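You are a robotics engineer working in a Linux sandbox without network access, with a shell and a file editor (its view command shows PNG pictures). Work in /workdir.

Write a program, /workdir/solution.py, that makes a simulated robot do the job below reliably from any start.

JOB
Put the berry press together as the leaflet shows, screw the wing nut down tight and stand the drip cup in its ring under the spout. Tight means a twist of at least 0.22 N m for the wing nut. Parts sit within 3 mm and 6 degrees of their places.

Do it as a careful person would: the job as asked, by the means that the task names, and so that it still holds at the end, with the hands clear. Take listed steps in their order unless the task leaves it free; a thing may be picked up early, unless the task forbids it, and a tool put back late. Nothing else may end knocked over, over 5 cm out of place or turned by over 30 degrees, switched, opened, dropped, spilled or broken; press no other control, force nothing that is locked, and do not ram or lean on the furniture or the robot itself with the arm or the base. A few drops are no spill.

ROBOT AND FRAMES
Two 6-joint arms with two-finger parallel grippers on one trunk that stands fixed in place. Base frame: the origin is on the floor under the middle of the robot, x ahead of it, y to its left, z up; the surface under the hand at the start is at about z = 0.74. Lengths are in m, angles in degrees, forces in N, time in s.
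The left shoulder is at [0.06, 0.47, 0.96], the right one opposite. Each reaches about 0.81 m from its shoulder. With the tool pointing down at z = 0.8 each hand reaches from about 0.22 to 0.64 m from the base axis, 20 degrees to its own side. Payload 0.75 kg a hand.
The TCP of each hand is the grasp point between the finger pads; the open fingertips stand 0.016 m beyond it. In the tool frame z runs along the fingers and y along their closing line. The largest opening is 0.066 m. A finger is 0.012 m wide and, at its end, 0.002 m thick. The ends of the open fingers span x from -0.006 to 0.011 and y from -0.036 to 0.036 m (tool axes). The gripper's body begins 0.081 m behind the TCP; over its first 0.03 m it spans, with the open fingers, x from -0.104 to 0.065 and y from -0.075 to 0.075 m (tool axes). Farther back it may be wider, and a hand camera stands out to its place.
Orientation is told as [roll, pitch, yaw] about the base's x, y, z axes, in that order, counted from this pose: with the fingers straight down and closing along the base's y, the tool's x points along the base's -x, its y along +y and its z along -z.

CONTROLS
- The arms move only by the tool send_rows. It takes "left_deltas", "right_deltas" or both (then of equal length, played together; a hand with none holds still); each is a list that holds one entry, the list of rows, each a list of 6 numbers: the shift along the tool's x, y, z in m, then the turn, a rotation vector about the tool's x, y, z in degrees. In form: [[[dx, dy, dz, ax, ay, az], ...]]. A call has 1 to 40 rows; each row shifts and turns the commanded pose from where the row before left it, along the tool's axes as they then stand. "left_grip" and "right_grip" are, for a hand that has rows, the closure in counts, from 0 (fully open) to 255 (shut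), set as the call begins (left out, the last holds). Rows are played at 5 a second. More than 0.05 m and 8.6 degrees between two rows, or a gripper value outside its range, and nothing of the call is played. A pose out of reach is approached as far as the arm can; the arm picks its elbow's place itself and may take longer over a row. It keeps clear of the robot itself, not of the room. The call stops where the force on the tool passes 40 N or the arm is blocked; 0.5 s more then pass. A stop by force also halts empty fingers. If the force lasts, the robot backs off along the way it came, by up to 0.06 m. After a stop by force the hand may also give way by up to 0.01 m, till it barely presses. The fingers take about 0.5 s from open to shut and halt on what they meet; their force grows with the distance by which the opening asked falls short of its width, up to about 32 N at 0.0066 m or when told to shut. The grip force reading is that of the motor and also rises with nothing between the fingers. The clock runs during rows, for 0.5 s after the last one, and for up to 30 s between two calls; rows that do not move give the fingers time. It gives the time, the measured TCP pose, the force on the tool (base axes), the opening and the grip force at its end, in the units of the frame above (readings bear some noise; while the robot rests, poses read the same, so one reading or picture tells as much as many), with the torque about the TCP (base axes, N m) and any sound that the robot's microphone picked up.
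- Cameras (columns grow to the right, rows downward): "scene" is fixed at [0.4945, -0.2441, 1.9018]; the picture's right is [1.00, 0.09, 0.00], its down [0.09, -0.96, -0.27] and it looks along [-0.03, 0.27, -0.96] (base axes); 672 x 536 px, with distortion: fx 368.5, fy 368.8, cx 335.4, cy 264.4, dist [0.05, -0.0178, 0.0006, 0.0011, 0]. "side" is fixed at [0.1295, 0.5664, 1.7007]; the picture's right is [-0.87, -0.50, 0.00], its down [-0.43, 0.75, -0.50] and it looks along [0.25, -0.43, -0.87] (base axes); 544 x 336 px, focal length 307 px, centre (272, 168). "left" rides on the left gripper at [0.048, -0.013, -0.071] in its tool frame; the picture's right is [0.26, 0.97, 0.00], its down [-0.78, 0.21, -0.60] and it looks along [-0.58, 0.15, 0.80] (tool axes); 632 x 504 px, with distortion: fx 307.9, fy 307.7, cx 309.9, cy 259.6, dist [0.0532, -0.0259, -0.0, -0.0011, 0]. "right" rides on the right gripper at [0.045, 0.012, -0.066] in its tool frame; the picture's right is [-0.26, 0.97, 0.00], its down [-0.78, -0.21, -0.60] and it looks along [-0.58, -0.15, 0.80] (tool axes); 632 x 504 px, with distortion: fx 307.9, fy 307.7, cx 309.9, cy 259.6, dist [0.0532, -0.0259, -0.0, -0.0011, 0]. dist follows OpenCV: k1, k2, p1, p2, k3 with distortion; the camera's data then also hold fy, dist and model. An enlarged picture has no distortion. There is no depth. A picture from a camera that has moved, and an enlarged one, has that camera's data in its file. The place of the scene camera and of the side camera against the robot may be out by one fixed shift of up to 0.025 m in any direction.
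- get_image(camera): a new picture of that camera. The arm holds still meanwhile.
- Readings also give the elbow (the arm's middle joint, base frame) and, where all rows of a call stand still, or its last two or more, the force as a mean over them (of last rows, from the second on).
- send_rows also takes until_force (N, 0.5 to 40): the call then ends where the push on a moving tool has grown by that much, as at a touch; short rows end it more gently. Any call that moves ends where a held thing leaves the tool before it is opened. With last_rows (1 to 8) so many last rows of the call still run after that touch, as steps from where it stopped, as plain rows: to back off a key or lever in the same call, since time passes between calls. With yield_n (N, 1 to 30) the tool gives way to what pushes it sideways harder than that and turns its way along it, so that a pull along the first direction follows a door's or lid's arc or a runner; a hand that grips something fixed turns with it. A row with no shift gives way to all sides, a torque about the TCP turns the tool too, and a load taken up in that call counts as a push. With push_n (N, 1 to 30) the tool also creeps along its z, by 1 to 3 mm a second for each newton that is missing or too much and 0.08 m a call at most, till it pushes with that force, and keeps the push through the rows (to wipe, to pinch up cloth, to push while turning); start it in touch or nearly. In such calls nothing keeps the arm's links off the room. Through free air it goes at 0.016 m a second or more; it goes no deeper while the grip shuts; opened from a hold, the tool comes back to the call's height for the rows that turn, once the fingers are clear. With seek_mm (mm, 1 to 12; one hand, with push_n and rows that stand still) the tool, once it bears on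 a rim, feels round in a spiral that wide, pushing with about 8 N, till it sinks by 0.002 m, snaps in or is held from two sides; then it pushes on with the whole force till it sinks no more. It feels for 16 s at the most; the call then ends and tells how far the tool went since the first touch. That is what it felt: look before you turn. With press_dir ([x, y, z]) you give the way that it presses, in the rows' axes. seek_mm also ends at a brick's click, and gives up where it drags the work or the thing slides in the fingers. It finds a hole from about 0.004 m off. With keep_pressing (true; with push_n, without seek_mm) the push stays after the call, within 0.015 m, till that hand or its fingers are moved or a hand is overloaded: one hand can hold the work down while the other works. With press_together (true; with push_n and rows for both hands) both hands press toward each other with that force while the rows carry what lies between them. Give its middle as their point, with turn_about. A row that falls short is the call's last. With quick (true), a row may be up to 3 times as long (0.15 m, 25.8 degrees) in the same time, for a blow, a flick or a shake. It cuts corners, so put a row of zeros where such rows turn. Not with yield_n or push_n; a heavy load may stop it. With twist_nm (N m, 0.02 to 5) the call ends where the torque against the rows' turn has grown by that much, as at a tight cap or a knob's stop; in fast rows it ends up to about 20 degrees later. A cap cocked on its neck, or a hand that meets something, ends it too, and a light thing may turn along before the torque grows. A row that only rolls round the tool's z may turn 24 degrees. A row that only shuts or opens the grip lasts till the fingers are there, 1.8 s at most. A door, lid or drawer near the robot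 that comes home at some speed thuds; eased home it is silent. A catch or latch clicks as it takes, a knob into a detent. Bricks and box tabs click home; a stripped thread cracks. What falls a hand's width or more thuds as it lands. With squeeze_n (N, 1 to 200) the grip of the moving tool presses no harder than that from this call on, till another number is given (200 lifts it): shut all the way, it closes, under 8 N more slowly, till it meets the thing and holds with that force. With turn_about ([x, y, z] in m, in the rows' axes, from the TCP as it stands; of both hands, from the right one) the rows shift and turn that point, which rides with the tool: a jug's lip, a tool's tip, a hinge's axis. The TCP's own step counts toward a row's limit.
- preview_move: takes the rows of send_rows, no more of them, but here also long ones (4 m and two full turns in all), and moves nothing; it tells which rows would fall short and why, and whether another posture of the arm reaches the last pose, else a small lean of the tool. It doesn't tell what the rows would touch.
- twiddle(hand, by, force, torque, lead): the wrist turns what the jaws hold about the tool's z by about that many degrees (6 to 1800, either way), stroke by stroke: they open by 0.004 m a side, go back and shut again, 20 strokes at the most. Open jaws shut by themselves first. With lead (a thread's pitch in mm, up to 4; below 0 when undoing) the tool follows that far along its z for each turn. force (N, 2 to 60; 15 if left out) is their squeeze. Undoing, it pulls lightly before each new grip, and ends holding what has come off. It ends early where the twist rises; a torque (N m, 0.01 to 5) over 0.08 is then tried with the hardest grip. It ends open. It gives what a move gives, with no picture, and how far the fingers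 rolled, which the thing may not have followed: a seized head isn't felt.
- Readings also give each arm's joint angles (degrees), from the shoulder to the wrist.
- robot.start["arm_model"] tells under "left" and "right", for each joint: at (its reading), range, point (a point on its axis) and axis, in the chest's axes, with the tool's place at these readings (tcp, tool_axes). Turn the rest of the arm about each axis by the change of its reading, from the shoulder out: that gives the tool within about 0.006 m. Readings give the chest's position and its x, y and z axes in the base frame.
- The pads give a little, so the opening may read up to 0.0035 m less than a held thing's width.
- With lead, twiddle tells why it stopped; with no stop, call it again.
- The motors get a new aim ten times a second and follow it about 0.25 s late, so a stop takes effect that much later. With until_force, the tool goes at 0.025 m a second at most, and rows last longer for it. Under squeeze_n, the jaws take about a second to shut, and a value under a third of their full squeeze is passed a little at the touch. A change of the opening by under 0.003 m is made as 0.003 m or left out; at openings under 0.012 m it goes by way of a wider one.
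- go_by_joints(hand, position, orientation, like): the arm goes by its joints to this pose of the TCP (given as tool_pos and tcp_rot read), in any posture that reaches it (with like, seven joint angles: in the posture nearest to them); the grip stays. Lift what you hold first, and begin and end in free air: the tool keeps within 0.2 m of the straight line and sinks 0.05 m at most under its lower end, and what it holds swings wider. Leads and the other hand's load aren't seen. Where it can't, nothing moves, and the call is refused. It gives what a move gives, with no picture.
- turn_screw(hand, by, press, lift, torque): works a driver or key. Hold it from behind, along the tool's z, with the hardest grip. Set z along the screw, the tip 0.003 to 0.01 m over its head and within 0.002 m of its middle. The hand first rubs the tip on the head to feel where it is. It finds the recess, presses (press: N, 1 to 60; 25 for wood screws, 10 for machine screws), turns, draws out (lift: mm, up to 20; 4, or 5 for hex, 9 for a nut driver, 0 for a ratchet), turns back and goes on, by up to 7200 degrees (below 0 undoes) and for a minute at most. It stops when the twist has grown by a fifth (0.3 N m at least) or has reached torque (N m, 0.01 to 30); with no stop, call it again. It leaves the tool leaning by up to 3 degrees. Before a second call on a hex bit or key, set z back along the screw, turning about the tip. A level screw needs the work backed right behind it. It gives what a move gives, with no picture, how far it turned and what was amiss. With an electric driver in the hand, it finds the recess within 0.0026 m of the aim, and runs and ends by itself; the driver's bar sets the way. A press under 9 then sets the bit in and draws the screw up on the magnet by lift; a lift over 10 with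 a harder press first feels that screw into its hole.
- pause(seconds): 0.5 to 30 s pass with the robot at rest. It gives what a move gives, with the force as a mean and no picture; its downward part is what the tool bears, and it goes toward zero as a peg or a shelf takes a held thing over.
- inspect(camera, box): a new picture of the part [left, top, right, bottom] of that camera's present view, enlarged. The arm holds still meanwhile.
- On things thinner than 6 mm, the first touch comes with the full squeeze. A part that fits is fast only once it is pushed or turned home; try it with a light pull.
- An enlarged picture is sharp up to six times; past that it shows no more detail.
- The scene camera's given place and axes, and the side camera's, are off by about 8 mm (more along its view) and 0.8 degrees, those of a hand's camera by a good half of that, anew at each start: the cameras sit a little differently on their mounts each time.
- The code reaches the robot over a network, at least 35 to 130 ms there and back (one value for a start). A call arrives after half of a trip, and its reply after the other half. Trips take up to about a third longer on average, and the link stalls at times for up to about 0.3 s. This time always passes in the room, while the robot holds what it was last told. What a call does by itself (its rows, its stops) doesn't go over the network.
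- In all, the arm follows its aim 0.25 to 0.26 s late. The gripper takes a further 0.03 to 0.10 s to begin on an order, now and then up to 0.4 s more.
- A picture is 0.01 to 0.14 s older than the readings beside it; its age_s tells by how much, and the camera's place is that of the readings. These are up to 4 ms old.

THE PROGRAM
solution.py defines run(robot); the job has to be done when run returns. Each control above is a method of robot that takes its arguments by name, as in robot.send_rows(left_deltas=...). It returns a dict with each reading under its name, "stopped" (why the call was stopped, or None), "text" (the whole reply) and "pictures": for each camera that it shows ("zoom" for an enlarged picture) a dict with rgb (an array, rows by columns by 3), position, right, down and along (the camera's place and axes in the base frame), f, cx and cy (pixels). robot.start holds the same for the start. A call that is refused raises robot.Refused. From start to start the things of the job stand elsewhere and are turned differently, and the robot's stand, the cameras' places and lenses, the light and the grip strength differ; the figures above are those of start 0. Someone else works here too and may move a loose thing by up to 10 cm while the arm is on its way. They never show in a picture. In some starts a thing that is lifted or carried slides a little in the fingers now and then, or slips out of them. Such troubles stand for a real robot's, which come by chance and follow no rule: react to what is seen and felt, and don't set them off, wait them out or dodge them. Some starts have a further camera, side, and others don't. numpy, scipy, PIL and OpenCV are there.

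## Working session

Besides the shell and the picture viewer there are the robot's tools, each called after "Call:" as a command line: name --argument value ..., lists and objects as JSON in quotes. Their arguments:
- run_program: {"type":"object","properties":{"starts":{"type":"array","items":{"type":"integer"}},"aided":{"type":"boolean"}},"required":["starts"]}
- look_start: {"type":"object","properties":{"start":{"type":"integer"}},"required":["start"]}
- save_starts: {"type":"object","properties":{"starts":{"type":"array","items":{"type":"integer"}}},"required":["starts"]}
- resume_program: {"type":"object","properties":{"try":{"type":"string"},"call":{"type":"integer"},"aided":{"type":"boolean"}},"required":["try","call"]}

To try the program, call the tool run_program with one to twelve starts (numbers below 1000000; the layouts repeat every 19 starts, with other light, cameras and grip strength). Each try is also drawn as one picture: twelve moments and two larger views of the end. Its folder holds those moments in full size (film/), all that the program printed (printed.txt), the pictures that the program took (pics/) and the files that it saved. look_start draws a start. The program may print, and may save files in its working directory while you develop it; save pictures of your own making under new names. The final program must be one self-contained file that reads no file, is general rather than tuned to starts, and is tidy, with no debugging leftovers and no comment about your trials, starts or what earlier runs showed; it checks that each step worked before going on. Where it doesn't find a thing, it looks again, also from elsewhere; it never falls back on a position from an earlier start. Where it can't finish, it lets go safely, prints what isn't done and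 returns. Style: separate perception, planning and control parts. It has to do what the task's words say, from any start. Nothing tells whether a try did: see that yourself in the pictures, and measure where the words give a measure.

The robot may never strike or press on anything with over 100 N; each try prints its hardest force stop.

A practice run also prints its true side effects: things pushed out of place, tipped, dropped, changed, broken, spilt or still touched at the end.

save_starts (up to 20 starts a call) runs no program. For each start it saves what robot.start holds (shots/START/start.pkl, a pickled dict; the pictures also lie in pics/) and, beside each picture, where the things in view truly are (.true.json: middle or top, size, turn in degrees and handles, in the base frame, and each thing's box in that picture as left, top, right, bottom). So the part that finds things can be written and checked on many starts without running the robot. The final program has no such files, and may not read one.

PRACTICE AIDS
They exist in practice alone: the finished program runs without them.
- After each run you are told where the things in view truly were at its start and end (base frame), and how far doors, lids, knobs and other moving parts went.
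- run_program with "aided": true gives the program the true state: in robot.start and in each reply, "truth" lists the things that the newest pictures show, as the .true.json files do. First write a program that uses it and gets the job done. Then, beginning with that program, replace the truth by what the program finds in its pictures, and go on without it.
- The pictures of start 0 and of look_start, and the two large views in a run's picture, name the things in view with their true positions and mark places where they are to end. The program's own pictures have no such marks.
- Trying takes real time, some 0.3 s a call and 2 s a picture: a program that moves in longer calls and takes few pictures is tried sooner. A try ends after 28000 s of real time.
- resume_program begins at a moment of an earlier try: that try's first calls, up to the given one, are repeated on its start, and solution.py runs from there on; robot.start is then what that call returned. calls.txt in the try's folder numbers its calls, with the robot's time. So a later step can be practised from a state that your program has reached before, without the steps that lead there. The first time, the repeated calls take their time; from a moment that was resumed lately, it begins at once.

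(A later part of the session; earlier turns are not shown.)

```bash
cd /workdir && cat src/37_detect.py && cat src/38_eyes.py | sed -n 1,110p && cat src/36_world.py
```

```text
ON_TABLE = spread((5 * MM, 5 * MM, 1 * MM), (0.1 * DEG, 0.1 * DEG, 2 * DEG))


def press_guesses(view):
    """Rough poses of the press, from the largest red patches in a view."""
    mask = cv2.morphologyEx(np.uint8(view.colour_map("red") > 0.5), cv2.MORPH_OPEN, np.ones((5, 5)))
    _, _, stats, middles = cv2.connectedComponentsWithStats(mask)
    for k in np.argsort(-stats[1:, 4])[:2] + 1:
        place = view.at_height(middles[k], TABLE_Z + DISH_FLOOR)[0] - DISH_FLOOR * Z
        poses = [upright(place, yaw * DEG) for yaw in range(0, 360, 6)]
        for _, T in slide_search(view, PRESS, poses, 25 * MM, resolution=400)[:1]:
            yield T


def find_press(view, others=()):
    """A first calibration from the press in the overhead view, or None. Other views may show where to look."""
    for source in (view, *others):
        for T in press_guesses(source):
            calibration = Calibration(view.T, T)
            fit = refine(view, PRESS, T, calibration.doubt(None, T), reach=10 if source is view else 30)
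            if fit.quality > (0.55 if source is view else 0.45):
                calibration.learn(None, fit, T)
                return calibration
    return None


def find_fixtures(view, world):
    """Finds the two trays beside the press and the leaflet behind it. The trays level the scene camera."""
    calibration, found = world.calibration, []
    for shape, places in ((RACK, [(-0.3, 0)]), (TRAY, [(0.33, 0)]), (LEAFLET, [(x, 0.27) for x in (-0.22, 0, 0.22)])):
        view.T, hits = calibration.scene, []
        for x, y in places:
            poses = [world.press @ upright([x, y, 0], yaw * DEG) for yaw in range(-21, 22, 3)]
            hits += slide_search(view, shape, poses, 130 * MM, resolution=300)[:1]
        for _, T in sorted(hits, key=lambda pair: -pair[0])[:1]:
            fit = refine(view, shape, T, calibration.doubt(None, T, ON_TABLE), reach=14)
            if fit.quality > 0.45:
                found.append((shape, inverse(view.T) @ fit.T))
                if shape is not LEAFLET:
                    calibration.learn(None, fit, T, ON_TABLE)
    view.T = calibration.scene
    for shape, seen in found:
        T = view.T @ seen
        world.fixtures.append(Item(shape, upright([*T[:2, 3], TABLE_Z], heading(T))))


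def bare_table(view, world):
    """Points of the smooth grey surface that reaches in between the things, kept well inside its edges."""
    log = np.log(cv2.resize(view.rgb, None, fx=0.25, fy=0.25, interpolation=cv2.INTER_AREA) + 0.03)
    rough = cv2.morphologyEx(log, cv2.MORPH_GRADIENT, np.ones((3, 3))).max(2)
    plain = (np.abs(np.diff(log, axis=2)).max(2) < 0.08) & (np.abs(log[..., 1]) < 0.5) & (rough < 0.06)
    _, labels = cv2.connectedComponents(cv2.erode(np.uint8(plain), np.ones((2, 2))), connectivity=4)
    cells = np.argwhere(cv2.erode(np.uint8(plain), np.ones((7, 7))))[::5]
    points, labels = view.at_height(4.0 * cells[:, ::-1], TABLE_Z), labels[tuple(cells.T)]
    return points[np.isin(labels, labels[world.on_table(points, -20 * MM)]), :2]


def fit_resting(view, world, kind, T, others, worth):
    """Refines a rough pose of a part on the table, and rates how well it explains the picture."""
    lying = T[2, 2] < 0.9
    for again in range(2):
        start = world.rest(kind, T, view.eye)
        slope = 7 * DEG if lying else 1 * DEG + 0.3 * angle_between(start[:3, 2], Z)
        cov = spread_about(start, start[:3, 3] if lying else apply(start, kind.shape.middle),
                           spread((3 * MM, 3 * MM, 1.5 * MM), (slope, slope, 6 * DEG)))
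        fit = refine(view, kind.shape, start, cov, others)
        T = fit.T
        if fit.merit < 0.35:
            break
        if kind is HOOP and not again:
            turns = [T @ upright((0, 0, 0), yaw * DEG) for yaw in range(0, 180, 3)]
            T = slide_search(view, LUGS, turns, 0, resolution=1000)[0][1]
    contour = Contour(view, kind.shape, fit.T, others, 100)
    if len(contour) < 12:
        return Fit(T, cov)
    fit.merit *= min(1.0, 0.15 + view.sample(worth, (contour.pixels - 3 * contour.normals)[None]).mean())
    if kind is STAVE:
        beyond = (contour.pixels + 4 * contour.normals)[None]
        outside = view.sample(np.uint8(view.outline(kind.shape, fit.T)), beyond) == 0
        spill = view.sample(view.colour_map(kind.colour), beyond) * (view.sample(worth, beyond) > 0.9)
        fit.merit *= 1 - 0.6 * spill[outside].sum() / (outside.sum() + 1)
        if 0.12 < fit.T[2, 2] < 0.9 and not world.props_up(kind, fit.T):
            fit.merit *= 0.8
    inside = np.min([item.distance(apply(fit.T, kind.points)) for item in world.items()], axis=0)
    inside = (inside < -1.5 * MM) & (apply(fit.T, kind.points)[:, 2] > TABLE_Z + 10 * MM)
    fit.merit *= 1 - min(0.5, 2 * inside.mean())
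    middle = apply(fit.T, kind.shape.middle)
    fit.merit *= 0.8 ** sum(item.kind is kind and np.linalg.norm(item.middle - middle) < 25 * MM
                            for item in world.letdowns)
    return fit


def unexplained(view, world, kind):
    """For each pixel, from 0 to 1, how far it may belong to a part of a kind that is yet to be found."""
    worth = np.ones((view.height, view.width), np.float32)
    worth[view.outline(PRESS_BULK, world.press)] = 0.65 if kind.colour == "wood" else 1.0
    worth[view.outline(PRESS_BODY, world.press)] = 0.45
    for item in world.items():
        if item.kind or item.shape is LEAFLET:
            worth[view.outline(item.shape, item.T)] = 0.0 if item.kind is kind else 0.45
    return worth


def detect(view, world, kind, lying=False, least=0.5):
    """Adds to the world the parts of a kind that it lacks and that the view shows."""
    worth = unexplained(view, world, kind)
    cell = float(np.clip(4 * MM * (view.eye[2] - TABLE_Z) / kind.height, 25 * MM, 110 * MM))
    cells = [np.array([x, y, TABLE_Z]) for x in np.arange(0.16 + cell, 0.8 + cell, 1.8 * cell)
             for y in np.arange(-0.8 + cell, 0.8 + cell, 1.8 * cell)]
    hunches = {}
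    while world.lacks(kind):
        others, fresh = world.sights(), cv2.integral(view.colour_map(kind.colour) * (worth > 0.5))
        for k, place in enumerate(cells):
            if k not in hunches:
                hunches[k] = [fit_resting(view, world, kind, T, others, worth)
                              for T in rough_poses(view, kind, place, cell, lying, worth, fresh)]
        best = best_of(itertools.chain(*hunches.values()))
        if best is None or best.merit < least:
            return
        part = Item(kind.shape, best.T, kind)
        part.merit = best.merit  #D
        world.parts.append(part)
        worth[view.outline(part.shape, part.T)] = 0
        hunches = {k: fits for k, fits in hunches.items()
                   if all(np.linalg.norm(apply(fit.T, kind.shape.middle) - part.middle) > 55 * MM for fit in fits)}


def rough_poses(view, kind, place, cell, lying, worth, fresh):
    """Likely poses of a kind near a place. fresh sums up the unexplained pixels of its colour."""
    middle = place + Z * kind.height / 2
    pixel, scale = view.project(middle), view.scale(middle)
    (u0, v0), (u1, v1) = (np.clip(pixel + side * cell * scale, 0, (view.width, view.height)).astype(int)
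                          for side in (-1, 1))
    if view.depth(middle) < 0.05 or fresh[v1, u1] - fresh[v0, u1] - fresh[v1, u0] + fresh[v0, u0] < 1e-4 * scale ** 2:
        return []
    found = []
    for postures in kind.postures if lying else kind.postures[:1]:
        poses = [frame(place - R @ kind.shape.middle * [1, 1, 0] + Z * (4 * MM - (kind.shape.corners @ R[2]).min()), R)
                 for R in postures]
        found += slide_search(view, kind.shape, poses, cell, worth=worth)[:3 if kind is STAVE else 1]
    bar = max([0.25] + [0.75 * score for score, _ in found])
    return [T for score, T in found if score > bar]


def detect_all(view, world):
    """Looks for all missing parts that are plain to see."""
    for kind in KINDS:
        detect(view, world, kind, least=0.66 if kind is STAVE else 0.5)
    detect(view, world, STAVE, lying=True, least=0.6)
# Swivels between the fingers, and slides along its own axis, at which a held part is looked for.
HELD_MOVES = np.array([*itertools.product(range(-96, 97, 8), [0]),
                       *itertools.product(range(-16, 17, 8), range(-28, 29, 8))]) * [DEG, MM]


class Eyes:
    """Takes pictures and keeps the world up to date."""

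    def __init__(self, robot):
        self.robot, self.world = robot, None
        self.tints = {hand: white_point(robot.start["pictures"][hand]["rgb"]) for hand in HANDS}
        self.scene_used, self.blind = None, {}

    def overhead(self):
        """A sharp view of the whole table, joined from enlarged pictures of the scene camera."""
        wide = self.robot.get_image(camera="scene")["pictures"]["scene"]
        whole = View(wide, 1)
        pixels = whole.project(np.array(list(itertools.product((0.18, 0.84), (-0.8, 0.8), (TABLE_Z, TABLE_Z + 0.08)))))
        full = np.array([whole.width, whole.height])
        size = full // 3.5
        low, high = np.clip(pixels.min(0), 0, full - size), np.clip(pixels.max(0), size, full)
        counts = np.ceil((high - low - 8) / (size - 8)).astype(int)
        corners = itertools.product(*(np.linspace(low[k], high[k] - size[k], counts[k]) for k in range(2)))
        tiles = [self.robot.inspect(camera="scene", box=[int(value) for value in (*corner, *(corner + size))])
                 ["pictures"]["zoom"] for corner in np.floor(list(corners))]
        picture = overhead_picture(wide, tiles)
        return View(picture, white_point(picture["rgb"][250:750, 400:1700]))

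    def survey(self, wanted=None):
        """Finds the press and the fixtures at first, and every time the parts that are not yet in place.

        If no part of a wanted kind is plain to see, one of an odd colour or a doubtful one will do.
        """
        view = self.overhead()
        if self.world is None:
            pictures = [picture for name, picture in self.robot.start["pictures"].items() if name != "scene"]
            calibration = find_press(view, [View(picture, white_point(picture["rgb"])) for picture in pictures])
            if calibration is None:
                raise Trouble("the press is not to be seen")
            self.world = World(calibration)
        if not self.world.fixtures:
            find_fixtures(view, self.world)
        view.T = self.world.calibration.scene
        earlier = [part for part in self.world.parts if not part.placed]
        self.world.parts = [part for part in self.world.parts if part.placed]
        if self.scene_used is not None:
            self.follow_press(view)
        detect_all(view, self.world)
        log("recall", len(self.world.parts), [k.name for k in KINDS if self.world.lacks(k)])  #D
        self.world.recall(earlier)
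        for look, least in ((view, 0.5), (view.lenient(), 0.58), (view, 0.42)):
            if wanted is not None and not self.world.loose(wanted):
                detect(look, self.world, wanted, lying=True, least=least)
        if self.scene_used is None:
            self.world.note_extent()
            self.world.note_extent(bare_table(view, self.world))
        self.scene_used = view.T
        log("survey", [(part.kind.name[:6], round(float(part.merit), 2)) for part in self.world.parts if not part.placed and part.merit < 0.7], len(self.world.parts))  #D
        snap("survey", view, [(item.shape, item.T) for item in self.world.fixtures + self.world.parts])  #D

    def search(self, arm, kind):
        """Looks for a kind of part with a hand's camera."""
        view = self.hand_view(arm)
        view.usable = ~self.blind[arm.name]
        for look in (view, view.lenient()):
            if not self.world.loose(kind):
                detect(look, self.world, kind, lying=True, least=0.6)
        snap("search", view, [(item.shape, item.T) for item in self.world.loose(kind)])  #D

    def follow_press(self, view):
        """Finds the press again in an overhead view, as it may have been pushed."""
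        T, others = self.world.press, self.world.sights([self.world.press_item])
        poses = [T @ upright((0, 0, 0), yaw * DEG) for yaw in range(-15, 16, 3)]
        cov = spread((10 * MM, 10 * MM, 0.1 * MM), (0.02 * DEG, 0.02 * DEG, 5 * DEG))
        for _, start in slide_search(view, PRESS, poses, 45 * MM, resolution=400)[:1]:
            fit = refine(view, PRESS, T, cov, others, start, reach=10)
            step = step_between(T, fit.T)
            log("follow", round(fit.quality, 2), rs(step))  #D
            if fit.quality > 0.55 and (np.linalg.norm(step[:3]) > 2 * MM or abs(step[5]) > 1 * DEG):
                self.world.move_press(fit.T)

    def settle_survey(self):
        """Moves what the survey found by what has since been learnt of the scene camera's place."""
        change = self.world.calibration.scene @ inverse(self.scene_used)
        for item in self.world.fixtures + self.world.parts:
            shift = apply(change, item.T[:3, 3]) - item.T[:3, 3]
            item.T = moved(item.T, np.r_[shift[:2], 0, 0, 0, heading(change)])
        self.world.extent = apply(change, np.insert(self.world.extent, 2, TABLE_Z, axis=1))[:, :2]

    def hand_view(self, arm):
        picture = self.robot.get_image(camera=arm.name)["pictures"][arm.name]
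        DBG["pic"] = picture  #D
        return View(picture, exposed_white(picture["rgb"], self.tints[arm.name]), arm.pose @ arm.camera)

    def hiding(self, arm, without=()):
        """What may hide something from a hand's camera."""
        own = [(fingers(round(arm.opening / MM)), arm.pose)]
        if arm.held is not None and arm.held not in without:
            own.append((arm.held.shape, arm.held_pose))
        return own + self.world.sights([*without, arm.held])

    def learn_mount(self, arm, views):
        """Corrects the place of a hand's camera by the outline of the open fingers, which are dark in all views."""
        level = np.clip(np.max([view.rgb.mean(2) for view in views], axis=0), 0.33, 0.75) - 0.25
        self.blind[arm.name] = cv2.dilate(np.uint8(level < 0.2), np.ones((9, 9))) > 0
        view = copy.copy(views[0])
        view.rgb, view.T = np.dstack([level] * 3), arm.camera
        cov = spread_about(np.eye(4), view.eye, spread((5 * MM, 5 * MM, 8 * MM), 0.5 * DEG, view.T[:3, :3]))
        shape, fit = fingers(round(arm.opening / MM)), Fit(np.eye(4), cov)
        for reach in (30, 30, 12):
class Item:
    """A thing on the table: a fixture, or a part if it has a kind.

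    A placed part is built in. A fresh one has been measured from close by.
    """

    def __init__(self, shape, T, kind=None):
        self.shape, self.T, self.kind = shape, T, kind
        self.placed = False
        self.fresh = False

    @property
    def middle(self):
        return apply(self.T, self.shape.middle)

    def distance(self, points):
        return self.shape.distance(apply(inverse(self.T), points))


class World:
    """What is known of the things on the table.

    letdowns holds the parts that were not where they seemed to be, failures the tool's poses that ended in trouble.
    """

    def __init__(self, calibration):
        self.calibration = calibration
        self.fixtures, self.parts, self.extent = [], [], np.zeros((0, 2))
        self.press_item = Item(PRESS_BULK, calibration.press)
        self.letdowns, self.failures = [], []

    @property
    def press(self):
        return self.calibration.press

    def move_press(self, T):
        for part in self.parts:
            if part.placed:
                part.T = T @ inverse(self.press) @ part.T
        self.calibration.press = T

    def loose(self, kind):
        return [part for part in self.parts if part.kind is kind and not part.placed]

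    def lacks(self, kind):
        return sum(part.kind is kind for part in self.parts) < kind.count

    def recall(self, parts):
        """Takes parts that are lacking to be where they were last, unless they have been missed there from close by."""
        for part in parts:
            free = all(other.distance(apply(part.T, part.kind.points)).min() > -3 * MM
                       and np.linalg.norm(other.middle - part.middle) > 20 * MM for other in self.parts)
            if free and self.lacks(part.kind) and part not in self.letdowns:
                part.fresh = False
                self.parts.append(part)

    def items(self, without=()):
        self.press_item.T = self.press
        return [item for item in [self.press_item] + self.fixtures + self.parts if item not in without]

    def sights(self, without=()):
        """Shapes and poses of what may hide something."""
        return [(item.shape, item.T) for item in self.items(without)]

    def note_extent(self, points=np.zeros((0, 2))):
        """Whatever lies between things that stand on the table, or between points of it, is table too."""
        feet = [apply(item.T, item.shape.solids[0].corners) for item in self.items() if not item.placed]
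        points = np.vstack([self.extent, points] + [foot[foot[:, 2] < TABLE_Z + 12 * MM, :2] for foot in feet])
        self.extent = points[ConvexHull(points).vertices]

    def on_table(self, points, margin=10 * MM):
        sides = ConvexHull(self.extent).equations
        return (points[:, :2] @ sides[:, :2].T + sides[:, 2]).max(1) < -margin

    def ground(self, points, slabs_only=False):
        """Height of the table, or of a low fixture on it, under each point."""
        levels = TABLE_Z + np.arange(0.5, 22) * MM
        probes = np.repeat(np.array(points, float)[..., None, :], len(levels), axis=-2)
        probes[..., 2] = levels
        inside = np.any([solid.distance(apply(inverse(item.T), probes)) < 0 for item in self.items(self.parts)
                         for solid in item.shape.solids[:1 if slabs_only else None]], axis=0)
        return TABLE_Z + (inside * np.arange(1, len(levels) + 1)).max(-1) * MM

    def level_places(self, radius, cell=2 * MM):
        """Points, a centimetre apart, round which the table or a slab on it is level within a radius."""
        corner, heights = np.array([0.1, -0.62]), np.zeros((350, 620), np.uint8)
        solids = [apply(item.T, solid.corners) for item in self.items(self.parts) for solid in item.shape.solids]
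        for corners in sorted(solids, key=lambda corners: corners[:, 2].max()):
            if corners[:, 2].min() < TABLE_Z + 25 * MM:
                outline = cv2.convexHull(np.int32((corners[:, 1::-1] - corner[::-1]) / cell))
                cv2.fillConvexPoly(heights, outline, round((corners[:, 2].max() - TABLE_Z) / MM) + 10)
        disc = cv2.getStructuringElement(cv2.MORPH_ELLIPSE, (2 * round(radius / cell) + 1,) * 2)
        level = (cv2.erode(heights, disc) == cv2.dilate(heights, disc)) & (heights < 35)
        points = np.c_[corner + 5 * cell * np.argwhere(level[::5, ::5]), np.zeros(level[::5, ::5].sum())]
        points = points[self.on_table(points, radius)]
        points[:, 2] = self.ground(points)
        return points[points[:, 2] < self.ground(points, slabs_only=True) + MM]

    def rest(self, kind, T, eye):
        """The pose moved along the line of sight onto the ground, and tipped as the ground demands."""
        for _ in range(2):
            points, middle = apply(T, kind.points), apply(T, kind.shape.middle)
            if kind is STAVE or kind is WASHER:
                lowest = points[points[:, 2] < points[:, 2].min() + 3 * MM]
                gaps = lowest[:, 2] - np.percentile(self.ground(lowest, kind is STAVE), 65 if kind is STAVE else 95)
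            else:
                gaps, arms = points[:, 2] - self.ground(points), np.c_[np.ones(len(points)), (points - middle)[:, :2]]
                plane = linprog([1, 0, 0], -arms, gaps, bounds=[(None, None), (-0.4, 0.4), (-0.4, 0.4)]).x
                T, gaps = turned_about(T, middle, [plane[2], -plane[1], 0]), gaps + arms[:, 1:] @ plane[1:]
            T = shifted(T, (middle - eye) / (eye[2] - middle[2]) * gaps.min())
        return T

    def ways_up(self, nut):
        """The nut as it would lie in its place upright, upside down, and on either side."""
        ways = []
        for kind, roll in ((NUT, 0), (FALLEN_NUT, 0), (FALLEN_NUT, 90), (FALLEN_NUT, -90)):
            R = turn(Z * heading(nut.T)) @ turn(X * roll * DEG)
            ways.append(Item(kind.shape, self.rest(kind, frame(nut.middle - R @ kind.shape.middle, R), 9 * Z), kind))
        return ways

    def misfit(self, kind, T):
        """How far a part that rests on the table or a slab seems to float over it, by errors of measuring."""
        points = apply(T, kind.points)
        lowest = points[points[:, 2] < points[:, 2].min() + 3 * MM]
        gap = lowest[:, 2].min() - np.percentile(self.ground(lowest, slabs_only=True), 65)
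        return gap if gap < 5 * MM else 0.0

    def levelled(self, kind, T):
        """The pose set upright, if it is nearly so and the ground bears the part all round; else the pose as it is."""
        if kind is None or angle_between(T[:3, 2], Z) > (8 if kind is STAVE else 25) * DEG:
            return T
        middle = apply(T, kind.shape.middle)
        level = turned_about(T, middle, turn_vector(turn_between(T[:3, 2], Z)))
        feet = apply(level, kind.points[kind.points[:, 2] < 4 * MM])
        heights = self.ground(feet, slabs_only=kind is STAVE)
        bearings = np.sort(np.arctan2(*(feet - middle)[heights > heights.max() - MM].T[1::-1]))
        return level if np.diff(np.r_[bearings, bearings[0] + 2 * math.pi]).max() < 160 * DEG else T

    def props_up(self, kind, T):
        """Whether anything stands near enough to the raised part of a leaning body to bear it."""
        points = apply(T, kind.points)
        points = points[points[:, 2] > points[:, 2].min() + 7 * MM]
        return any(item.distance(points).min() < 6 * MM for item in self.items())
```

```bash
cd /workdir && cat src/60_job.py
```

```text
# ======================================================================================
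# Control: the steps of the job
# ======================================================================================

PARKED = {"left": np.array([35, -30, 75, 0, 100, 0]) * DEG, "right": np.array([-35, -30, 75, 0, 100, 0]) * DEG}

# Twists of the wing nut in N m. The cranking arm feels them roughly, the wrist finely; 0.22 counts as tight.
SNUG_TWIST, SURE_TWIST, FULL_TWIST = 0.32, 0.35, 0.44

# With less grip in N, the hoop tips when a lug is held by its sides. Held firmly, it is let go this far over its
# seat, as the inner finger has no room beside a stave.
WEAK_GRIP, HOOP_FALL = 28, 13.5 * MM

SEARCH_POINTS = np.array([(x, y, TABLE_Z) for x, y in ((0.3, 0.1), (0.3, 0.45), (0.55, 0.5), (0.58, 0.2))])

TRIAL_RADII = np.array([0, 0, 1, 1, 1.2, 1.4, 0, 1.6, 1.8, 2, 1, 2.2, 2.4, 2.6, 1.5, 2.8, 3, 3.2]) * MM


class Job:
    def __init__(self, robot):
        self.arms = {hand: Arm(robot, hand) for hand in HANDS}
        self.eyes = Eyes(robot)
        self.world, self.planner, self.active = None, None, None
        self.goals, self.tight, self.troubles, self.searched, self.fallen = [], False, [], {}, set()

    @contextlib.contextmanager
    def attempting(self, hold):
        """Notes a hold that ends in trouble, so that others are tried next."""
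        try:
            yield
        except Trouble:
            self.world.failures.append(hold.tool(hold.pose))
            raise

    def travel(self, arm, q):
        """Moves an arm through free air, once the other is out of the way."""
        if self.active is not arm:
            self.park()
        self.active = arm
        if np.isnan(q).any():
            raise Trouble(f"the {arm.name} arm cannot reach")
        arm.follow(self.planner.route(arm, q))

    def park(self):
        """Takes the working arm out of the way and out of the scene camera's view."""
        arm = self.active
        if arm is not None:
            if not arm.has_part():
                self.fallen |= {arm.held.kind} if arm.held else set()
                arm.held, end = None, self.planner.way_out(arm)
                if end is not None:
                    arm.through([end], free=False)
            arm.follow(self.planner.route(arm, PARKED[arm.name]))
            arm.anchor()
        self.active = None

    def prepare(self):
        """Clears the view, surveys the table and measures the errors of both arms."""
        if self.world is None:
            for arm in self.arms.values():
                arm.follow([arm.q - np.array([0, 8, 0, 0, 0, 0]) * DEG, PARKED[arm.name]])
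            self.eyes.survey()
            self.world = self.eyes.world
            self.planner = Planner(self.world, {hand: arm.kin for hand, arm in self.arms.items()})
        for arm in self.arms.values():
            arm.calibration = self.world.calibration
            self.calibrate(arm)
        for hand, arm in self.arms.items():
            arm.kin = self.planner.kinematics[hand] = arm.kin.with_limits(arm.offsets, arm.offsets)
        self.eyes.settle_survey()
        self.goals = [goal for step in leaflet_goals(self.world.press) for goal in self.planner.hardest_first(step)]
        return True

    def calibrate(self, arm):
        """Looks at the press from three different postures, and from more if it is hard to make out."""
        dish, visited, good = apply(self.world.press, DISH_FLOOR * Z), [], 0
        for distances in ((0.30, 0.26, 0.28), (0.24, 0.33)):
            looks = []
            for distance in distances:
                visited.append(self.planner.new_vantage(arm, dish, distance, visited))
                self.travel(arm, visited[-1])
                looks.append((self.eyes.hand_view(arm), copy.copy(arm)))
            self.eyes.learn_mount(arm, [view for view, _ in looks])
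            for view, then in looks:
                then.camera = arm.camera
                good += self.eyes.calibrate(then, view)
                log("offsets", arm.name, r1(arm.offsets, 1 / DEG), r1(then.q, 1 / DEG, 0))  #D
            if good >= 2:
                return
        raise Trouble(f"the {arm.name} hand's camera does not find the press")

    def approach(self, plan, parts):
        """Has a chain of holds planned for one of the parts, and goes over it with a hand near that part.

        Returns the chain, or None if there is none.
        """
        chain, planner = plan(parts), self.planner.stretched()
        for _ in range(4):
            if chain is None:
                break
            log("=====", describe(chain))  #D
            take = chain[0]
            arm, part, tool = self.arms[take.hand], take.site, take.tool(take.pose)
            self.travel(arm, planner.stand_off(arm, take))
            part.fresh = False
            self.eyes.see_part(arm, part, neighbours=True)
            chain = plan([part], [arm.name], tool) or plan(parts)
            if chain and (chain[0].hand, chain[0].site) == (arm.name, part):
                take = chain[0]
                near = shifted(take.tool(take.pose), 1.2 * APPROACH * take.room)
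                if (np.linalg.norm(step_between(tool, near)[3:]) > 25 * DEG
                        or planner.line_gap(arm, near, take.opening) < 2 * MM):
                    self.travel(arm, planner.stand_off(arm, take))
                log("chain", describe(chain))  #D
                return chain
        return None

    def reach(self, take, look):
        """Brings the fingers to just in front of a part, after a last look at it; returns the tool's pose on it."""
        arm, part = self.arms[take.hand], take.site
        relative = inverse(part.T) @ take.pose
        arm.set_opening(take.opening)
        arm.through([shifted(take.tool(take.pose), share * APPROACH * take.room) for share in (1.2, 1)], 20 * MM)
        tool = take.tool(look(arm, part) @ relative)
        check_truth(self, part, "near")  #D
        arm.through([shifted(tool, distance * MM * take.room) for distance in (30, 18)])
        arm.through([shifted(tool, 6 * MM * take.room)])
        return tool

    def drag(self, hold):
        """Hooks a fingertip into a part and slides it along the table."""
        arm, part, shift = self.arms[hold.hand], hold.site, hold.lift[0]
        tool = self.reach(hold, self.eyes.see_part)
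        hooked = shifted(tool, -HOOK_DEPTH * Z)
        log("drag from", r1(arm.miss(tool, FINGERTIP)), r1(arm.force, 1), r1(arm.q, 1 / DEG), r1(hold.lift[0]))  #D
        arm.through([tool, hooked], 4 * MM, free=False)
        log("hooked", r1(arm.miss(tool, FINGERTIP)), r1(arm.force, 1))  #D
        snap("hooked", self.eyes.hand_view(arm), [])  #D
        arm.through([shifted(hooked, shift)], 5 * MM, free=False)
        log("dragged", r1(arm.miss(shifted(tool, shift), FINGERTIP)), r1(arm.force, 1))  #D
        snap("dragged", self.eyes.hand_view(arm), [])  #D
        arm.through([shifted(tool, shift + APPROACH * Z)], free=False)
        before, part.T = part.middle, shifted(part.T, shift)
        self.survey(part.kind)
        if any(np.linalg.norm(other.middle - before) < 10 * MM for other in self.world.loose(part.kind)):
            raise Trouble(f"the {part.kind.name} has not followed the fingertips")

    def grip(self, take, look):
        """Shuts the fingers on a part, after a last look at it; returns the tool's pose on it."""
        arm, part = self.arms[take.hand], take.site
        tool = self.reach(take, look)
        arm.through([tool], free=False)
        log("at part", r1(arm.pose[:3, :3].T @ arm.miss(tool, PAD)), r1(arm.torque, 1, 2), r1(arm.force, 1))  #D
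        arm.close(part.kind, take.width)
        log("closed", r1([arm.opening, take.width]), r1(arm.torque, 1, 2), r1(arm.force, 1), arm.squeeze)  #D
        if not -4.5 * MM < arm.opening - take.width < 3 * MM:
            arm.release(take)
            self.world.letdowns.append(part)
            raise Trouble(f"the fingers did not close on the {part.kind.name}")
        return tool

    def pick(self, take):
        """Takes up a part."""
        arm, part = self.arms[take.hand], take.site
        part.T = take.pose
        tool = self.grip(take, self.eyes.see_part)
        arm.held, arm.take, arm.grasp = part, take, pinched(part, inverse(part.T) @ arm.pose, take.grasp)
        arm.through([shifted(tool, step) for step in take.lift], free=False)
        if part.kind is HOOP:
            self.check_grasp(arm, self.eyes.hand_view(arm))

    def check_grasp(self, arm, view):
        """Looks at the held part; tells whether it can be made out. A hoop that has begun to tip will go on."""
        seen = self.eyes.see_held(arm, view)
        swivel = angle_between(arm.grasp[:3, 2], arm.take.grasp[:3, 2])
        if arm.held.kind is HOOP and swivel > (12 + 3 * len(self.troubles)) * DEG:
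            snap("droop", view, [(arm.held.shape, arm.held_pose)])  #D
            raise Trouble("the hoop hangs down in the fingers")
        return seen

    def hoist(self, arm):
        arm.through([self.planner.raised(arm, arm.aimed_pose)], 20 * MM, free=False)

    def lay_back(self, arm):
        """Leaves the held part where it was taken. While it props the hand up, the hand draws away from its far end."""
        (first, *onward), away = self.planner.way_back(arm)
        self.travel(arm, arm.kin.solve(first))
        drawn = 0.0
        with contextlib.suppress(Trouble):
            for T in onward:
                arm.through([shifted(T, drawn * away)], 8 * MM, free=False)
                drawn += np.clip(2 * (arm.miss(arm.aimed_pose, PAD)[2] - 8 * MM), 0, 25 * MM)
                log("  lay", r1(arm.miss(arm.aimed_pose, PAD)), r1([drawn]), r1(arm.force, 1))  #D
        arm.release(arm.take)

    def sight(self, arm, put):
        """Looks at the held part and the press; returns the part's seat as it appears to this arm."""
        for _ in range(2):
            view = self.eyes.hand_view(arm)
            held = self.check_grasp(arm, view)
            press = self.eyes.see_press(arm, view) if put.site.in_press else None
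            keep_look(self, arm, view, press)  #D
            if press is None:
                return put.pose
            if held and press.quality > 0.5:
                return press.T @ inverse(self.world.press) @ put.pose
            if held and press.seen < 0.05:
                return put.pose
        raise Trouble(f"the {arm.held.kind.name} and its place cannot be made out")

    def hover(self, arm, put):
        """Carries the held part to the start of its approach; returns its seat as seen from there.

        The hoop may tip in the fingers, so it comes to the press from high above, after a look at it.
        """
        start = arm.holding_at(shifted(put.pose, put.site.approach[0]))
        if arm.held.kind is HOOP and put.site.in_press:
            self.hoist(arm)
            self.travel(arm, arm.kin.solve(self.planner.raised(arm, start)))
            self.check_grasp(arm, self.eyes.hand_view(arm))
        self.travel(arm, arm.kin.solve(shifted(start, 8 * MM * Z)))
        arm.through([start])
        return self.sight(arm, put)

    def feel_in(self, arm, put, seat):
        """Tries spots round the seat, lightly, till the part passes the rim; returns the seat where it did."""
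        entry, setbacks = put.site.entry, min(len(self.troubles), 3)
        for k, radius in enumerate(TRIAL_RADII):
            spot = shifted(seat, (1 + 0.25 * setbacks) * radius * turn((2.4 * k + len(self.troubles)) * Z) @ X)
            for height in (6, 3, 1) if k % 3 == 0 else (3, 1):
                arm.through([arm.holding_at(spot, entry + height * MM)])
            log("try", k, off(arm, seat))  #D
            if arm.lower(spot, max(entry - 11 * MM, -3 * MM)) < entry - min(6 * MM, 0.6 * entry):
                log("in", k, off(arm, seat))  #D
                return spot
            arm.through([arm.holding_at(spot, entry + (6 if k % 3 < 2 else 10) * MM)], 4 * MM, free=False)
            if k % 3 == 2:
                seat = self.sight(arm, put)
        raise Trouble(f"the {arm.held.kind.name} does not go in")

    def insert(self, arm, put, seat):
        """Takes the held part from the start of its approach down onto its seat."""
        goal = put.site
        arm.through([arm.holding_at(shifted(seat, shift)) for shift in goal.approach[:-1]])
        arm.through([arm.holding_at(shifted(seat, goal.approach[-1]))])
        if arm.is_caught():
            raise Trouble(f"the {arm.name} hand is caught on the way to the {goal.kind.name}'s place")
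        seat = self.sight(arm, put)
        checkpoint(self, goal.name, put=put, seat=seat)  #D
        if goal.in_press:
            seat = self.feel_in(arm, put, seat)
            for _ in range(6):
                before = arm.height_over(seat)
                if before < 9 * MM or arm.lower(seat, 4 * MM, 10 * MM) > before - 3 * MM:
                    break
        height = arm.lower(seat, -goal.depth)
        log("down", off(arm, seat))  #D
        if goal.in_press and height > np.clip(goal.entry - 10 * MM, 7 * MM, 18 * MM):
            raise Trouble(f"the {goal.kind.name} does not go all the way down")
        if height < -15 * MM:
            raise Trouble(f"nothing bears the {goal.kind.name} there")
        if goal.kind is CUP and goal.in_press:
            arm.centre(seat)
        else:
            arm.through([arm.holding_at(seat, max(height - 1 * MM, -goal.depth))], free=False)

    def put(self, put, goal):
        """Leaves the held part where planned. If it has moved in the fingers, its way to the goal is planned anew."""
        arm = self.arms[put.hand]
        for _ in range(3):
            seat = self.hover(arm, put)
            slip = step_between(put.grasp @ frame(PAD), arm.grasp @ frame(PAD))
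            log("slip", rs(slip))  #D
            if np.linalg.norm(slip[:3]) < 4 * MM and np.linalg.norm(slip[3:]) < 5 * DEG:
                break
            planned, put = put, self.planner.plan_held(arm, goal, put.site is goal) or put
            log("anew", describe([put]))  #D
            if put is planned:
                break
        else:
            seat = self.hover(arm, put)
        try:
            with self.attempting(put):
                self.insert(arm, put, seat)
        except Trouble:
            if goal.kind is not HOOP:
                arm.through([arm.holding_at(shifted(seat, shift)) for shift in put.site.approach[::-1]], free=False)
            raise
        self.let_go(arm, put)

    def let_go(self, arm, put):
        part, goal = arm.held, put.site
        settled = shifted(put.pose, -goal.fall * Z)
        part.T = settled if goal.in_press else self.world.rest(part.kind, arm.held_pose, 9 * Z)
        part.placed, part.fresh, goal.part = goal.in_press, False, part
        log("release", off(arm, put.pose), r1(apply(arm.grasp, FINGERTIP)))  #D
        arm.release(put)
        if not goal.in_press:
            return
        seat, step = self.eyes.see_seated(arm, part)
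< truncated lines 301-340 >
...      """
        T = look()
        angle = heading(T) + 90 * DEG
        angle += math.pi * (len(self.troubles) + (np.dot([math.cos(angle), math.sin(angle), 0], crank.slant) < 0))
        for rise in (40, 22, 0):
            arm.through([crank.tool(T[:3, 3] + rise * MM * Z, angle)], free=rise > 0)
        for _ in range(14):
            turns = min((nut.T[2, 3] - self.world.press[2, 3] - STACK_TOP - 2.2 * MM) / PITCH, 1)
            if turns < 0.1:
                return T[:3, 3]
            shares = np.linspace(0, turns, math.ceil(36 * turns) + 1)[1:]
            arm.through([crank.tool(T[:3, 3] - share * PITCH * Z, angle - share * 2 * math.pi) for share in shares],
                        10 * MM, free=False)
            if turns < 1:
                return T[:3, 3] - turns * PITCH * Z
            T = look()
            if abs(wrap(angle - 12 * DEG - heading(T), math.pi)) > 35 * DEG:
                raise Trouble("the wing nut has not followed the fingertips")
        raise Trouble("the wing nut does not go down its thread")

    def draw_snug(self, arm, crank, foot, friction):
        """Pushes the wing on in short steps, each from where the fingertips have got to, till the nut resists."""
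        bias, swing = friction
        twist, spun, before = 0.0, 0.0, apply(arm.pose, crank.contact) - foot
        for _ in range(110):
            lever_arm = apply(arm.pose, crank.contact) - foot
            angle, radius = math.atan2(lever_arm[1], lever_arm[0]), np.linalg.norm(lever_arm[:2])
            ahead = np.array([math.sin(angle), -math.cos(angle), 0])
            twist = radius * ((bias - arm.force) @ ahead - abs(swing @ ahead))
            spun, before = spun + (lever_arm - before) @ ahead / crank.RADIUS, lever_arm
            log("  draw", round(angle / DEG), round(spun / DEG), r1([radius, lever_arm[2]]), "twist", round(twist, 2), r1(arm.force, 1), r1(arm.miss(arm.aimed_pose, FINGERTIP)))  #D
            if twist > SNUG_TWIST:
                return
            stray = crank.point(foot - Z * PITCH * min(spun / (2 * math.pi), 1), angle) - foot - lever_arm
            lag = arm.miss(arm.aimed_pose, FINGERTIP)
            if stray[2] < -7 * MM or lag[2] > 26 * MM:
                raise Trouble("the fingertips ride up on the wing nut")
            if spun > 2.2 * 2 * math.pi or np.linalg.norm(lag) > 88 * MM:
                break
            stride = 6.5 * MM if twist < 0.15 else (6.5 - 3.5 * abs(unit(swing) @ ahead)) * MM
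            arm.through([shifted(arm.aimed_pose, stride * ahead + 0.5 * stray)], free=False)
        raise Trouble("the wing nut does not get snug")

    def screw_down(self, nut):
        """Screws the nut down with the shut fingertips behind one of its wings."""
        crank = self.planner.crank(nut.T[:3, 3])
        arm = self.arms[crank.hand]
        over = crank.tool(nut.T[:3, 3] + 40 * MM * Z, math.atan2(*(nut.T[:3, 3] - arm.kin.shoulder)[1::-1]))
        self.travel(arm, arm.kin.solve(over))
        arm.set_opening(0)
        friction, look = arm.friction(), functools.partial(self.eyes.see_nut, arm, nut, [])
        try:
            self.draw_snug(arm, crank, self.run_down(arm, crank, nut, look), friction)
        finally:
            eased = shifted(arm.pose, 4 * MM * unit(np.cross(Z, arm.pose[:3, 3] - nut.middle)))
            arm.through([eased], free=False)
            arm.through([shifted(eased, 40 * MM * Z), over], free=False)
        self.check_nut(arm, nut)
        return True

    def check_nut(self, arm, nut):
        """Sees that the nut has come down onto the washer, from elsewhere if it does not show."""
        visited = [arm.q]
        for _ in range(3):
            with contextlib.suppress(Trouble):
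                self.eyes.see_nut(arm, nut, [])
                break
            visited.append(self.planner.new_vantage(arm, nut.middle, 0.2, visited))
            self.travel(arm, visited[-1])
        if nut.T[2, 3] - self.world.press[2, 3] > STACK_TOP + 4 * MM:
            raise Trouble("the wing nut is not down on the washer")

    def tighten(self, nut):
        """Grips the nut by its hub and turns it on by a stroke at most; tells whether the wrist has felt it tight."""
        planner, look = self.planner.stretched(), functools.partial(self.eyes.see_nut, press_fits=[])
        hold = planner.wring(nut)
        log("=====", describe([hold]), round(math.atan2(hold.grasp[1, 1], hold.grasp[0, 1]) % math.pi / DEG))  #D
        arm, relative = self.arms[hold.hand], inverse(nut.T) @ hold.pose
        self.travel(arm, planner.stand_off(arm, hold))
        look(arm, nut)
        hold.pose = nut.T @ relative
        with self.attempting(hold):
            tool, twist = self.grip(hold, look), 0.0
        try:
            for angle in np.linspace(0, STROKE, 21)[1:]:
                arm.through([turned_about(tool, apply(tool, PAD), -angle * Z)], free=False)
                log("  wring", round(angle / DEG), round(-turn_vector(arm.pose[:3, :3] @ tool[:3, :3].T)[2] / DEG, 1), r1(arm.torque, 1, 2), round(arm.torque @ arm.pose[:3, 2] / arm.pose[2, 2], 2), r1(arm.force, 1), r1(arm.aimed_q - arm.q, 1 / DEG), round(arm.opening / MM, 1))  #D
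                twist = max(twist, arm.twist())
                if twist > FULL_TWIST:
                    break
        finally:
            arm.through([arm.pose], free=False)
            arm.release(hold)
        self.check_nut(arm, nut)
        self.tight = twist > SURE_TWIST
        if self.tight:
            self.survey()
        return self.tight

    def next_goal(self, kind):
        if kind is FALLEN_NUT:
            return tipping_goal(self.planner.free_places(NUT.radius, self.planner.obstacles(self.world.loose(kind))))
        return next(goal for goal in self.goals if goal.kind is kind and goal.part is None)

    def carry(self, parts, planner, away=()):
        """Takes one of the parts one stage on its way; tells whether there was a way."""
        goal = self.next_goal(parts[0].kind)
        goal.stop_short(HOOP_FALL * planner.firm)
        chain = self.approach(functools.partial(planner.plan, goal, away=away), parts)
        if chain:
            with self.attempting(chain[0]):
                self.pick(chain[0])
            self.put(chain[1], goal)
        return bool(chain)

    def pull(self, parts):
        """Drags one of the parts into reach; tells whether there was a way."""
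        chain = self.approach(self.planner.drag, parts)
        if chain:
            with self.attempting(chain[0]):
                self.drag(chain[0])
        return bool(chain)

    def fetch(self, parts, away=()):
        """Moves one of the parts on; tells whether there was a way. For a far one the arm stretches, or drags it."""
        means = [lambda: self.carry(parts, self.planner.stretched(), away), lambda: self.pull(parts)]
        if len(self.troubles) % 2:
            means.reverse()
        planners = [self.planner]
        if parts[0].kind is HOOP and (len(self.troubles) % 3 or self.is_weak()):
            firm = Planner(self.world, self.planner.kinematics, firm=True)
            planners = [firm, firm.stretched()] + planners
        return any(self.carry(parts, planner, away) for planner in planners) or any(attempt() for attempt in means)

    def is_weak(self):
        return max(arm.strength for arm in self.arms.values()) < WEAK_GRIP

    def make_room(self, parts, goal):
        """Carries off a part that may be in the way; tells whether there was one."""
        others, points = self.planner.in_the_way(parts, goal)
        return any(self.carry([other], self.planner, points) for other in others[:4])

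    def find(self, kind):
        """The loose parts of a kind. If none is known, looks again from above and then with the hands' cameras."""
        if not self.world.loose(kind):
            self.fallen.add(kind)
            self.survey(kind)
        for arm, point in itertools.product(self.arms.values(), SEARCH_POINTS):
            if self.world.loose(kind):
                break
            with contextlib.suppress(Trouble):
                side, visited = np.sign(arm.kin.shoulder[1]), self.searched.setdefault((arm.name, *point), [])
                visited.append(self.planner.new_vantage(arm, point * [1, side, 1], 0.3, visited))
                self.travel(arm, visited[-1])
                arm.set_opening(FULL_OPENING)
                self.eyes.search(arm, kind)
        if not self.world.loose(kind):
            self.world.letdowns.clear()
            raise Missing(f"no {kind.name} is to be found")
        if kind is NUT and kind in self.fallen:
            return [self.tell_way_up(*self.world.loose(kind))]
        return self.world.loose(kind)

    def tell_way_up(self, nut):
        """Looks from three sides at a nut that has fallen; returns it as it lies."""
        arm = min(self.arms.values(), key=lambda arm: np.linalg.norm(arm.kin.shoulder - nut.middle))
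        ways, visited, merits = self.world.ways_up(nut), [], []
        self.world.parts.remove(nut)
        for _ in range(3):
            visited.append(self.planner.new_vantage(arm, nut.middle, 0.2, visited))
            self.travel(arm, visited[-1])
            arm.set_opening(FULL_OPENING)
            view = self.eyes.hand_view(arm)
            merits.append([self.eyes.see_item(arm, view, way).merit for way in ways])
            log("ways", r1(merits[-1], 1, 2))  #D
            snap("ways", view, [])  #D
        if np.max(merits) < 0.55:
            self.world.letdowns.append(nut)
            raise Trouble("the wing nut is not where it was")
        nut = ways[np.sum(merits, axis=0).argmax()]
        self.world.parts.append(nut)
        self.fallen.discard(nut.kind)
        return nut

    def advance(self, goal):
        """Makes one move toward a goal; tells whether it is met. A part that cannot be got may be a false sighting."""
        if goal.part is None:
            parts = self.find(goal.kind)
            if not (self.fetch(parts) or self.make_room(parts, goal)):
                self.world.letdowns += parts
                raise Missing(f"no {goal.kind.name} can be brought to its place")
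        return goal.part is not None

    def look_ahead(self):
        """Gets a part out from behind the press while it can be reached; tells whether no more is to be done."""
        return not any(self.fetch([part], [self.world.press[:3, 3]]) for part in self.planner.shadowed(self.goals))

    def recover(self, direct):
        """Gets back to a known state: a held part is built in, or else put down and the table looked over again."""
        arm = self.active
        if arm is not None and arm.has_part():
            if arm.held.kind is HOOP and np.linalg.norm((arm.pose - self.world.press)[:2, 3]) < 0.2:
                self.hoist(arm)
            self.eyes.see_held(arm, self.eyes.hand_view(arm))
            goal = self.next_goal(arm.held.kind)
            direct = direct and goal is next(other for other in self.goals if other.part is None)
            put = None if goal.kind is HOOP else self.planner.plan_held(arm, goal, direct)
            if put is None:
                self.lay_back(arm)
            else:
                self.put(put, goal)
            if goal.part is not None:
                return
        if self.world is not None:
            self.survey()

    def survey(self, wanted=None):
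        """Clears the view and looks the table over again."""
        self.park()
        before = self.world.press
        self.eyes.survey(wanted)
        for goal in self.goals:
            goal.seat = self.world.press @ inverse(before) @ goal.seat

    def persist(self, name, step, tries):
        """Repeats a step till it tells that it is done, and recovers from trouble on the way."""
        self.troubles, upset = [], False
        for _ in range(tries):
            try:
                if upset:
                    self.recover(direct=len(self.troubles) % 2)
                upset = False
                if step():
                    return
            except (Trouble, np.linalg.LinAlgError) as trouble:
                print(f"{name}: {trouble}")
                log("TROUBLE", name, trouble)  #D
                self.troubles, upset = self.troubles + [trouble], True
                if sum(isinstance(earlier, Missing) for earlier in self.troubles) == 4:
                    break
        raise Trouble(f"{name} did not work out")

    def assemble(self):
        self.persist("looking round", self.prepare, 3)
        checkpoint(self, "ready")  #D
        with contextlib.suppress(Trouble):
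            self.persist("looking ahead", self.look_ahead, 8)
        for goal in self.goals:
            log("#####", goal.name)  #D
            self.persist(goal.name, functools.partial(self.advance, goal), 20)
            if goal.kind is NUT:
                checkpoint(self, "nut on")  #D
                for name, step, tries in (("screwing down", self.screw_down, 4), ("tightening", self.tighten, 16)):
                    with contextlib.suppress(Trouble):
                        self.persist(name, functools.partial(step, goal.part), tries)

    def finish(self):
        """Sets down what a hand still holds, takes the hands clear and tells what is not done."""
        for set_down in (lambda: self.recover(direct=False), lambda: self.lay_back(self.active)) * 2:
            with contextlib.suppress(Trouble):
                if self.active is not None and self.active.has_part():
                    set_down()
        with contextlib.suppress(Trouble):
            self.park()
        undone = [goal.name for goal in self.goals if goal.part is None] if self.goals else ["all steps"]
        undone += ["tightening the wing nut"] * (not self.tight)
        unsure = [goal.name for goal in self.goals if goal.doubtful]
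        if undone:
            print("Not done: " + ", ".join(undone))
        else:
            print("The press is together, the nut is tight, the cup is in its ring.")
        if unsure:
            print("Built in, but not seen to sit: " + ", ".join(unsure))


def sits(kind, step):
    """Whether a part that is seen this step from its seat, if it is seen at all, is in its place."""
    shift, lean = (2.7 * MM, 2.7 * DEG) if kind is CUP else (3.5 * MM, 4 * DEG)
    return (step is not None and np.linalg.norm(step[:2]) < shift and abs(step[2]) < 4 * MM
            and np.linalg.norm(step[3:]) < lean)


def pinched(part, touch, planned):
    """The tool's pose in a part's frame once the fingers have squared and centred the part between them."""
    if part.kind.fold:
        touch = turned_about(touch, apply(touch, PAD), turn_vector(turn_between(touch[:3, 1], planned[:3, 1])))
    across = touch[:3, 1]
    return shifted(touch, across * (across @ (apply(planned, PAD) - apply(touch, PAD))))


def run(robot):
    job = Job(robot)
    try:
        job.assemble()
    except Trouble as trouble:
        print(f"Giving up: {trouble}")
    finally:
        job.finish()
```

```bash
cd /workdir && grep -n "def release" -A28 src/50_arm.py; sed -n 1,56p src/40_goals.py; grep -n "NUT\|ON_SIDE\|SIDE_PINCH" src/20_models.py; sed -n 298,342p src/60_job.py
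```

```text
229:    def release(self, hold):
230-        """Opens the fingers and withdraws them the way that a hold has room for."""
231-        self.held = None
232-        self.set_opening(hold.opening)
233-        self.through([shifted(self.aimed_pose, APPROACH * hold.room)], free=False)
# ======================================================================================
# Planning: where the parts go
# ======================================================================================

class Goal:
    """A place for a part: its seat, and the height over the seat at which it first meets a rim.

    approach leads from free air to just over that rim, in mm along the seat's x and above the rim.
    The ground is felt for down to a depth under the seat. turns lead to the other poses that will do.
    Free spots, where a part is left only for a while, have no name.
    """

    def __init__(self, name, kind, seat, entry=0.0, approach=((0, 22), (0, 19), (0, 11))):
        self.name, self.kind, self.seat, self.entry = name, kind, seat, entry
        self.approach = [out * MM * seat[:3, 0] + (entry + up * MM) * Z for out, up in approach]
        self.in_press, self.part, self.doubtful, self.fall = name is not None, None, False, 0.0
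        self.turns = WASHER.turns if kind is NUT and self.in_press else kind.turns
        self.depth = 3 * MM if self.in_press else 24 * MM

    def stop_short(self, fall):
        """Has the part let go that far over its place, into which it then slides by its weight."""
        rise = fall - self.fall
        self.seat, self.entry, self.fall = shifted(self.seat, rise * Z), self.entry - rise, fall
        self.approach = [shift - rise * Z for shift in self.approach]

    def way(self):
        """The displacements from its seat that the part goes through."""
        return [frame(shift) for shift in (self.approach[0] + 8 * MM * Z, *self.approach, Z * self.entry / 2)]


class Crank:
    """The circle on which the shut fingertips push a wing of the nut round, with the tool's axes kept as they are.

    Slanted fingers meet the wing behind their tips, at the contact, and go higher where they lean over the hub.
    """

    RADIUS, LEVEL = 35 * MM, 12 * MM

    def __init__(self, hand, axes):
        self.hand, self.axes, self.slant = hand, axes, axes[:, 2] * [1, 1, 0]
        self.contact = FINGERTIP - (11 * self.slant + 4.8 * np.linalg.norm(self.slant) * Z) @ axes * MM

    def point(self, foot, angle):
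        """The place of the contact at an angle round the nut, whose foot is at the given point."""
        outward = np.array([math.cos(angle), math.sin(angle), 0])
        return foot + self.RADIUS * outward + (self.LEVEL + 4.5 * MM * self.slant @ outward) * Z

    def tool(self, foot, angle):
        return frame(self.point(foot, angle) - self.axes @ self.contact, self.axes)


def free_spot(kind, seat):
    return Goal(None, kind, seat, approach=((0, 42), (0, 22), (0, 14)))


def tipping_goal(places):
99:NUT = Kind("wing nut", 1, 2, barred("black", tube(8.4, 16, 0, 24), (14, 45), 5.1, (7.7, 22.5)),
104:KINDS = (PLATE, SIEVE, CUP, SPACER, WASHER, NUT, HOOP, STAVE)  # those that are easiest to tell come first
108:FALLEN_NUT = Kind("fallen wing nut", 0, 2, barred("black", NUT.shape.solids[0], (14, 45), 5.1, (1.5, 16.3)),
109:                  NUT.pinches[:-2], 8.4)
110:ON_SIDE = frame(16 * MM * Z, turn(X * 90 * DEG))
111:SIDE_PINCHES = [((0, -12, 25), closing, 24, 0) for closing in (90, 270)]
        if not goal.in_press:
            return
        seat, step = self.eyes.see_seated(arm, part)
        if sits(part.kind, step):
            return
        if part.kind is CUP and step is not None and len(self.troubles) < 4:
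            self.take_out(arm, put, shifted(seat, step[:3] + np.cross(step[3:], CUP.height * Z)))
            raise Trouble("the drip cup does not stand squarely in its ring")
        self.inspect(arm, goal)

    def take_out(self, arm, put, pose):
        """Grips the part that has just been let go, where it is seen, and takes it back along its approach."""
        goal, tool = put.site, arm.holding_at(pose)
        arm.through([shifted(tool, 8 * MM * put.room)])
        arm.through([tool], free=False)
        arm.close(goal.kind, put.width)
        arm.held, goal.part = goal.part, None
        arm.held.placed = False
        arm.through([shifted(tool, shift) for shift in goal.approach[::-1]], free=False)

    def inspect(self, arm, goal):
        """Looks from elsewhere at a part that was not seen to sit. If it turns up loose, its goal is open again."""
        part, visited = goal.part, [arm.q]
        for _ in range(2):
            visited.append(self.planner.new_vantage(arm, part.middle, 0.2, visited))
            self.travel(arm, visited[-1])
            if sits(part.kind, self.eyes.see_seated(arm, part)[1]):
                return
        log("DOUBT", goal.name)  #D
        self.world.parts.remove(part)
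        self.survey()
        if not self.world.lacks(part.kind):
            goal.part = None
            self.fallen.add(part.kind)
            raise Trouble(f"the {part.kind.name} has not stayed in its place")
        goal.doubtful = True
        self.world.parts.append(part)

    def run_down(self, arm, crank, nut, look):
        """Cranks the nut down its thread till about a turn is left; returns its foot as it appears to this arm.

        The fingertips begin on the far side, and after each trouble behind the other wing.
        """
        T = look()
        angle = heading(T) + 90 * DEG
```

```bash
cd /workdir && ls runs | tail -3; grep -n "=====\|chain\|release\|down \|closed\|TROUBLE\|ways\|slip" runs/075_start86/printed.txt | head -50; cat dev/e_side.py
```

```text
073_start86
074_start86
075_start86
import traceback
def run(robot):
    DBG['keep']=True
    job,ex=restore('/workdir/runs/073_start86/ck0679_None.pkl',Spy(robot))
    DBG['calls']=701
    put=ex['put']; arm=job.arms[put.hand]; nut=arm.held; nut.T,arm.held=put.pose,None
    for a in job.arms.values(): a._note(robot.start); a._resync(); a.adrift=False
    arm=job.active=job.arms['left']; arm.adrift=True; arm.held=nut; arm.take=put
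    G=grasps_of(NUT); tools=[T for T,w in zip(G.tools,G.widths) if w>.02]
    arm.grasp=min(((np.linalg.norm((nut.T@t@T-arm.pose)[:3,:3]),T) for t in NUT.turns for T in tools),key=lambda p:p[0])[1]
    goal=job.next_goal(NUT)
    try:
        job.recover(False)
        for trial in range(2):
            nut=job.world.loose(NUT)[0]
            R=turn(X*28*DEG)@turn(Y*90*DEG); c=NUT.shape.corners@R.T; L=frame(-c[c[:,2].argmin()],R)
            g=free_spot(NUT,np.eye(4)); g.depth=3*MM
            g.turns=np.array([upright(p,y*DEG)@L@t for p in job.planner.free_places(NUT.radius,job.planner.obstacles([nut])) for y in range(0,360,20) for t in NUT.turns])
            chain=job.approach(functools.partial(job.planner.plan,g),[nut]); job.pick(chain[0]); chain[1].opening=FULL_OPENING; job.put(chain[1],g)
            job.world.parts.remove(nut); job.fallen.add(NUT); job.survey(); log('LAID')
            def step():
                parts=job.find(NUT)
                if parts[0].kind is NUT: return True
                log('fetch',job.fetch(parts))
            job.persist('nut',step,6)
        job.park()
    except Exception: log(traceback.format_exc()); print('EXC')
```

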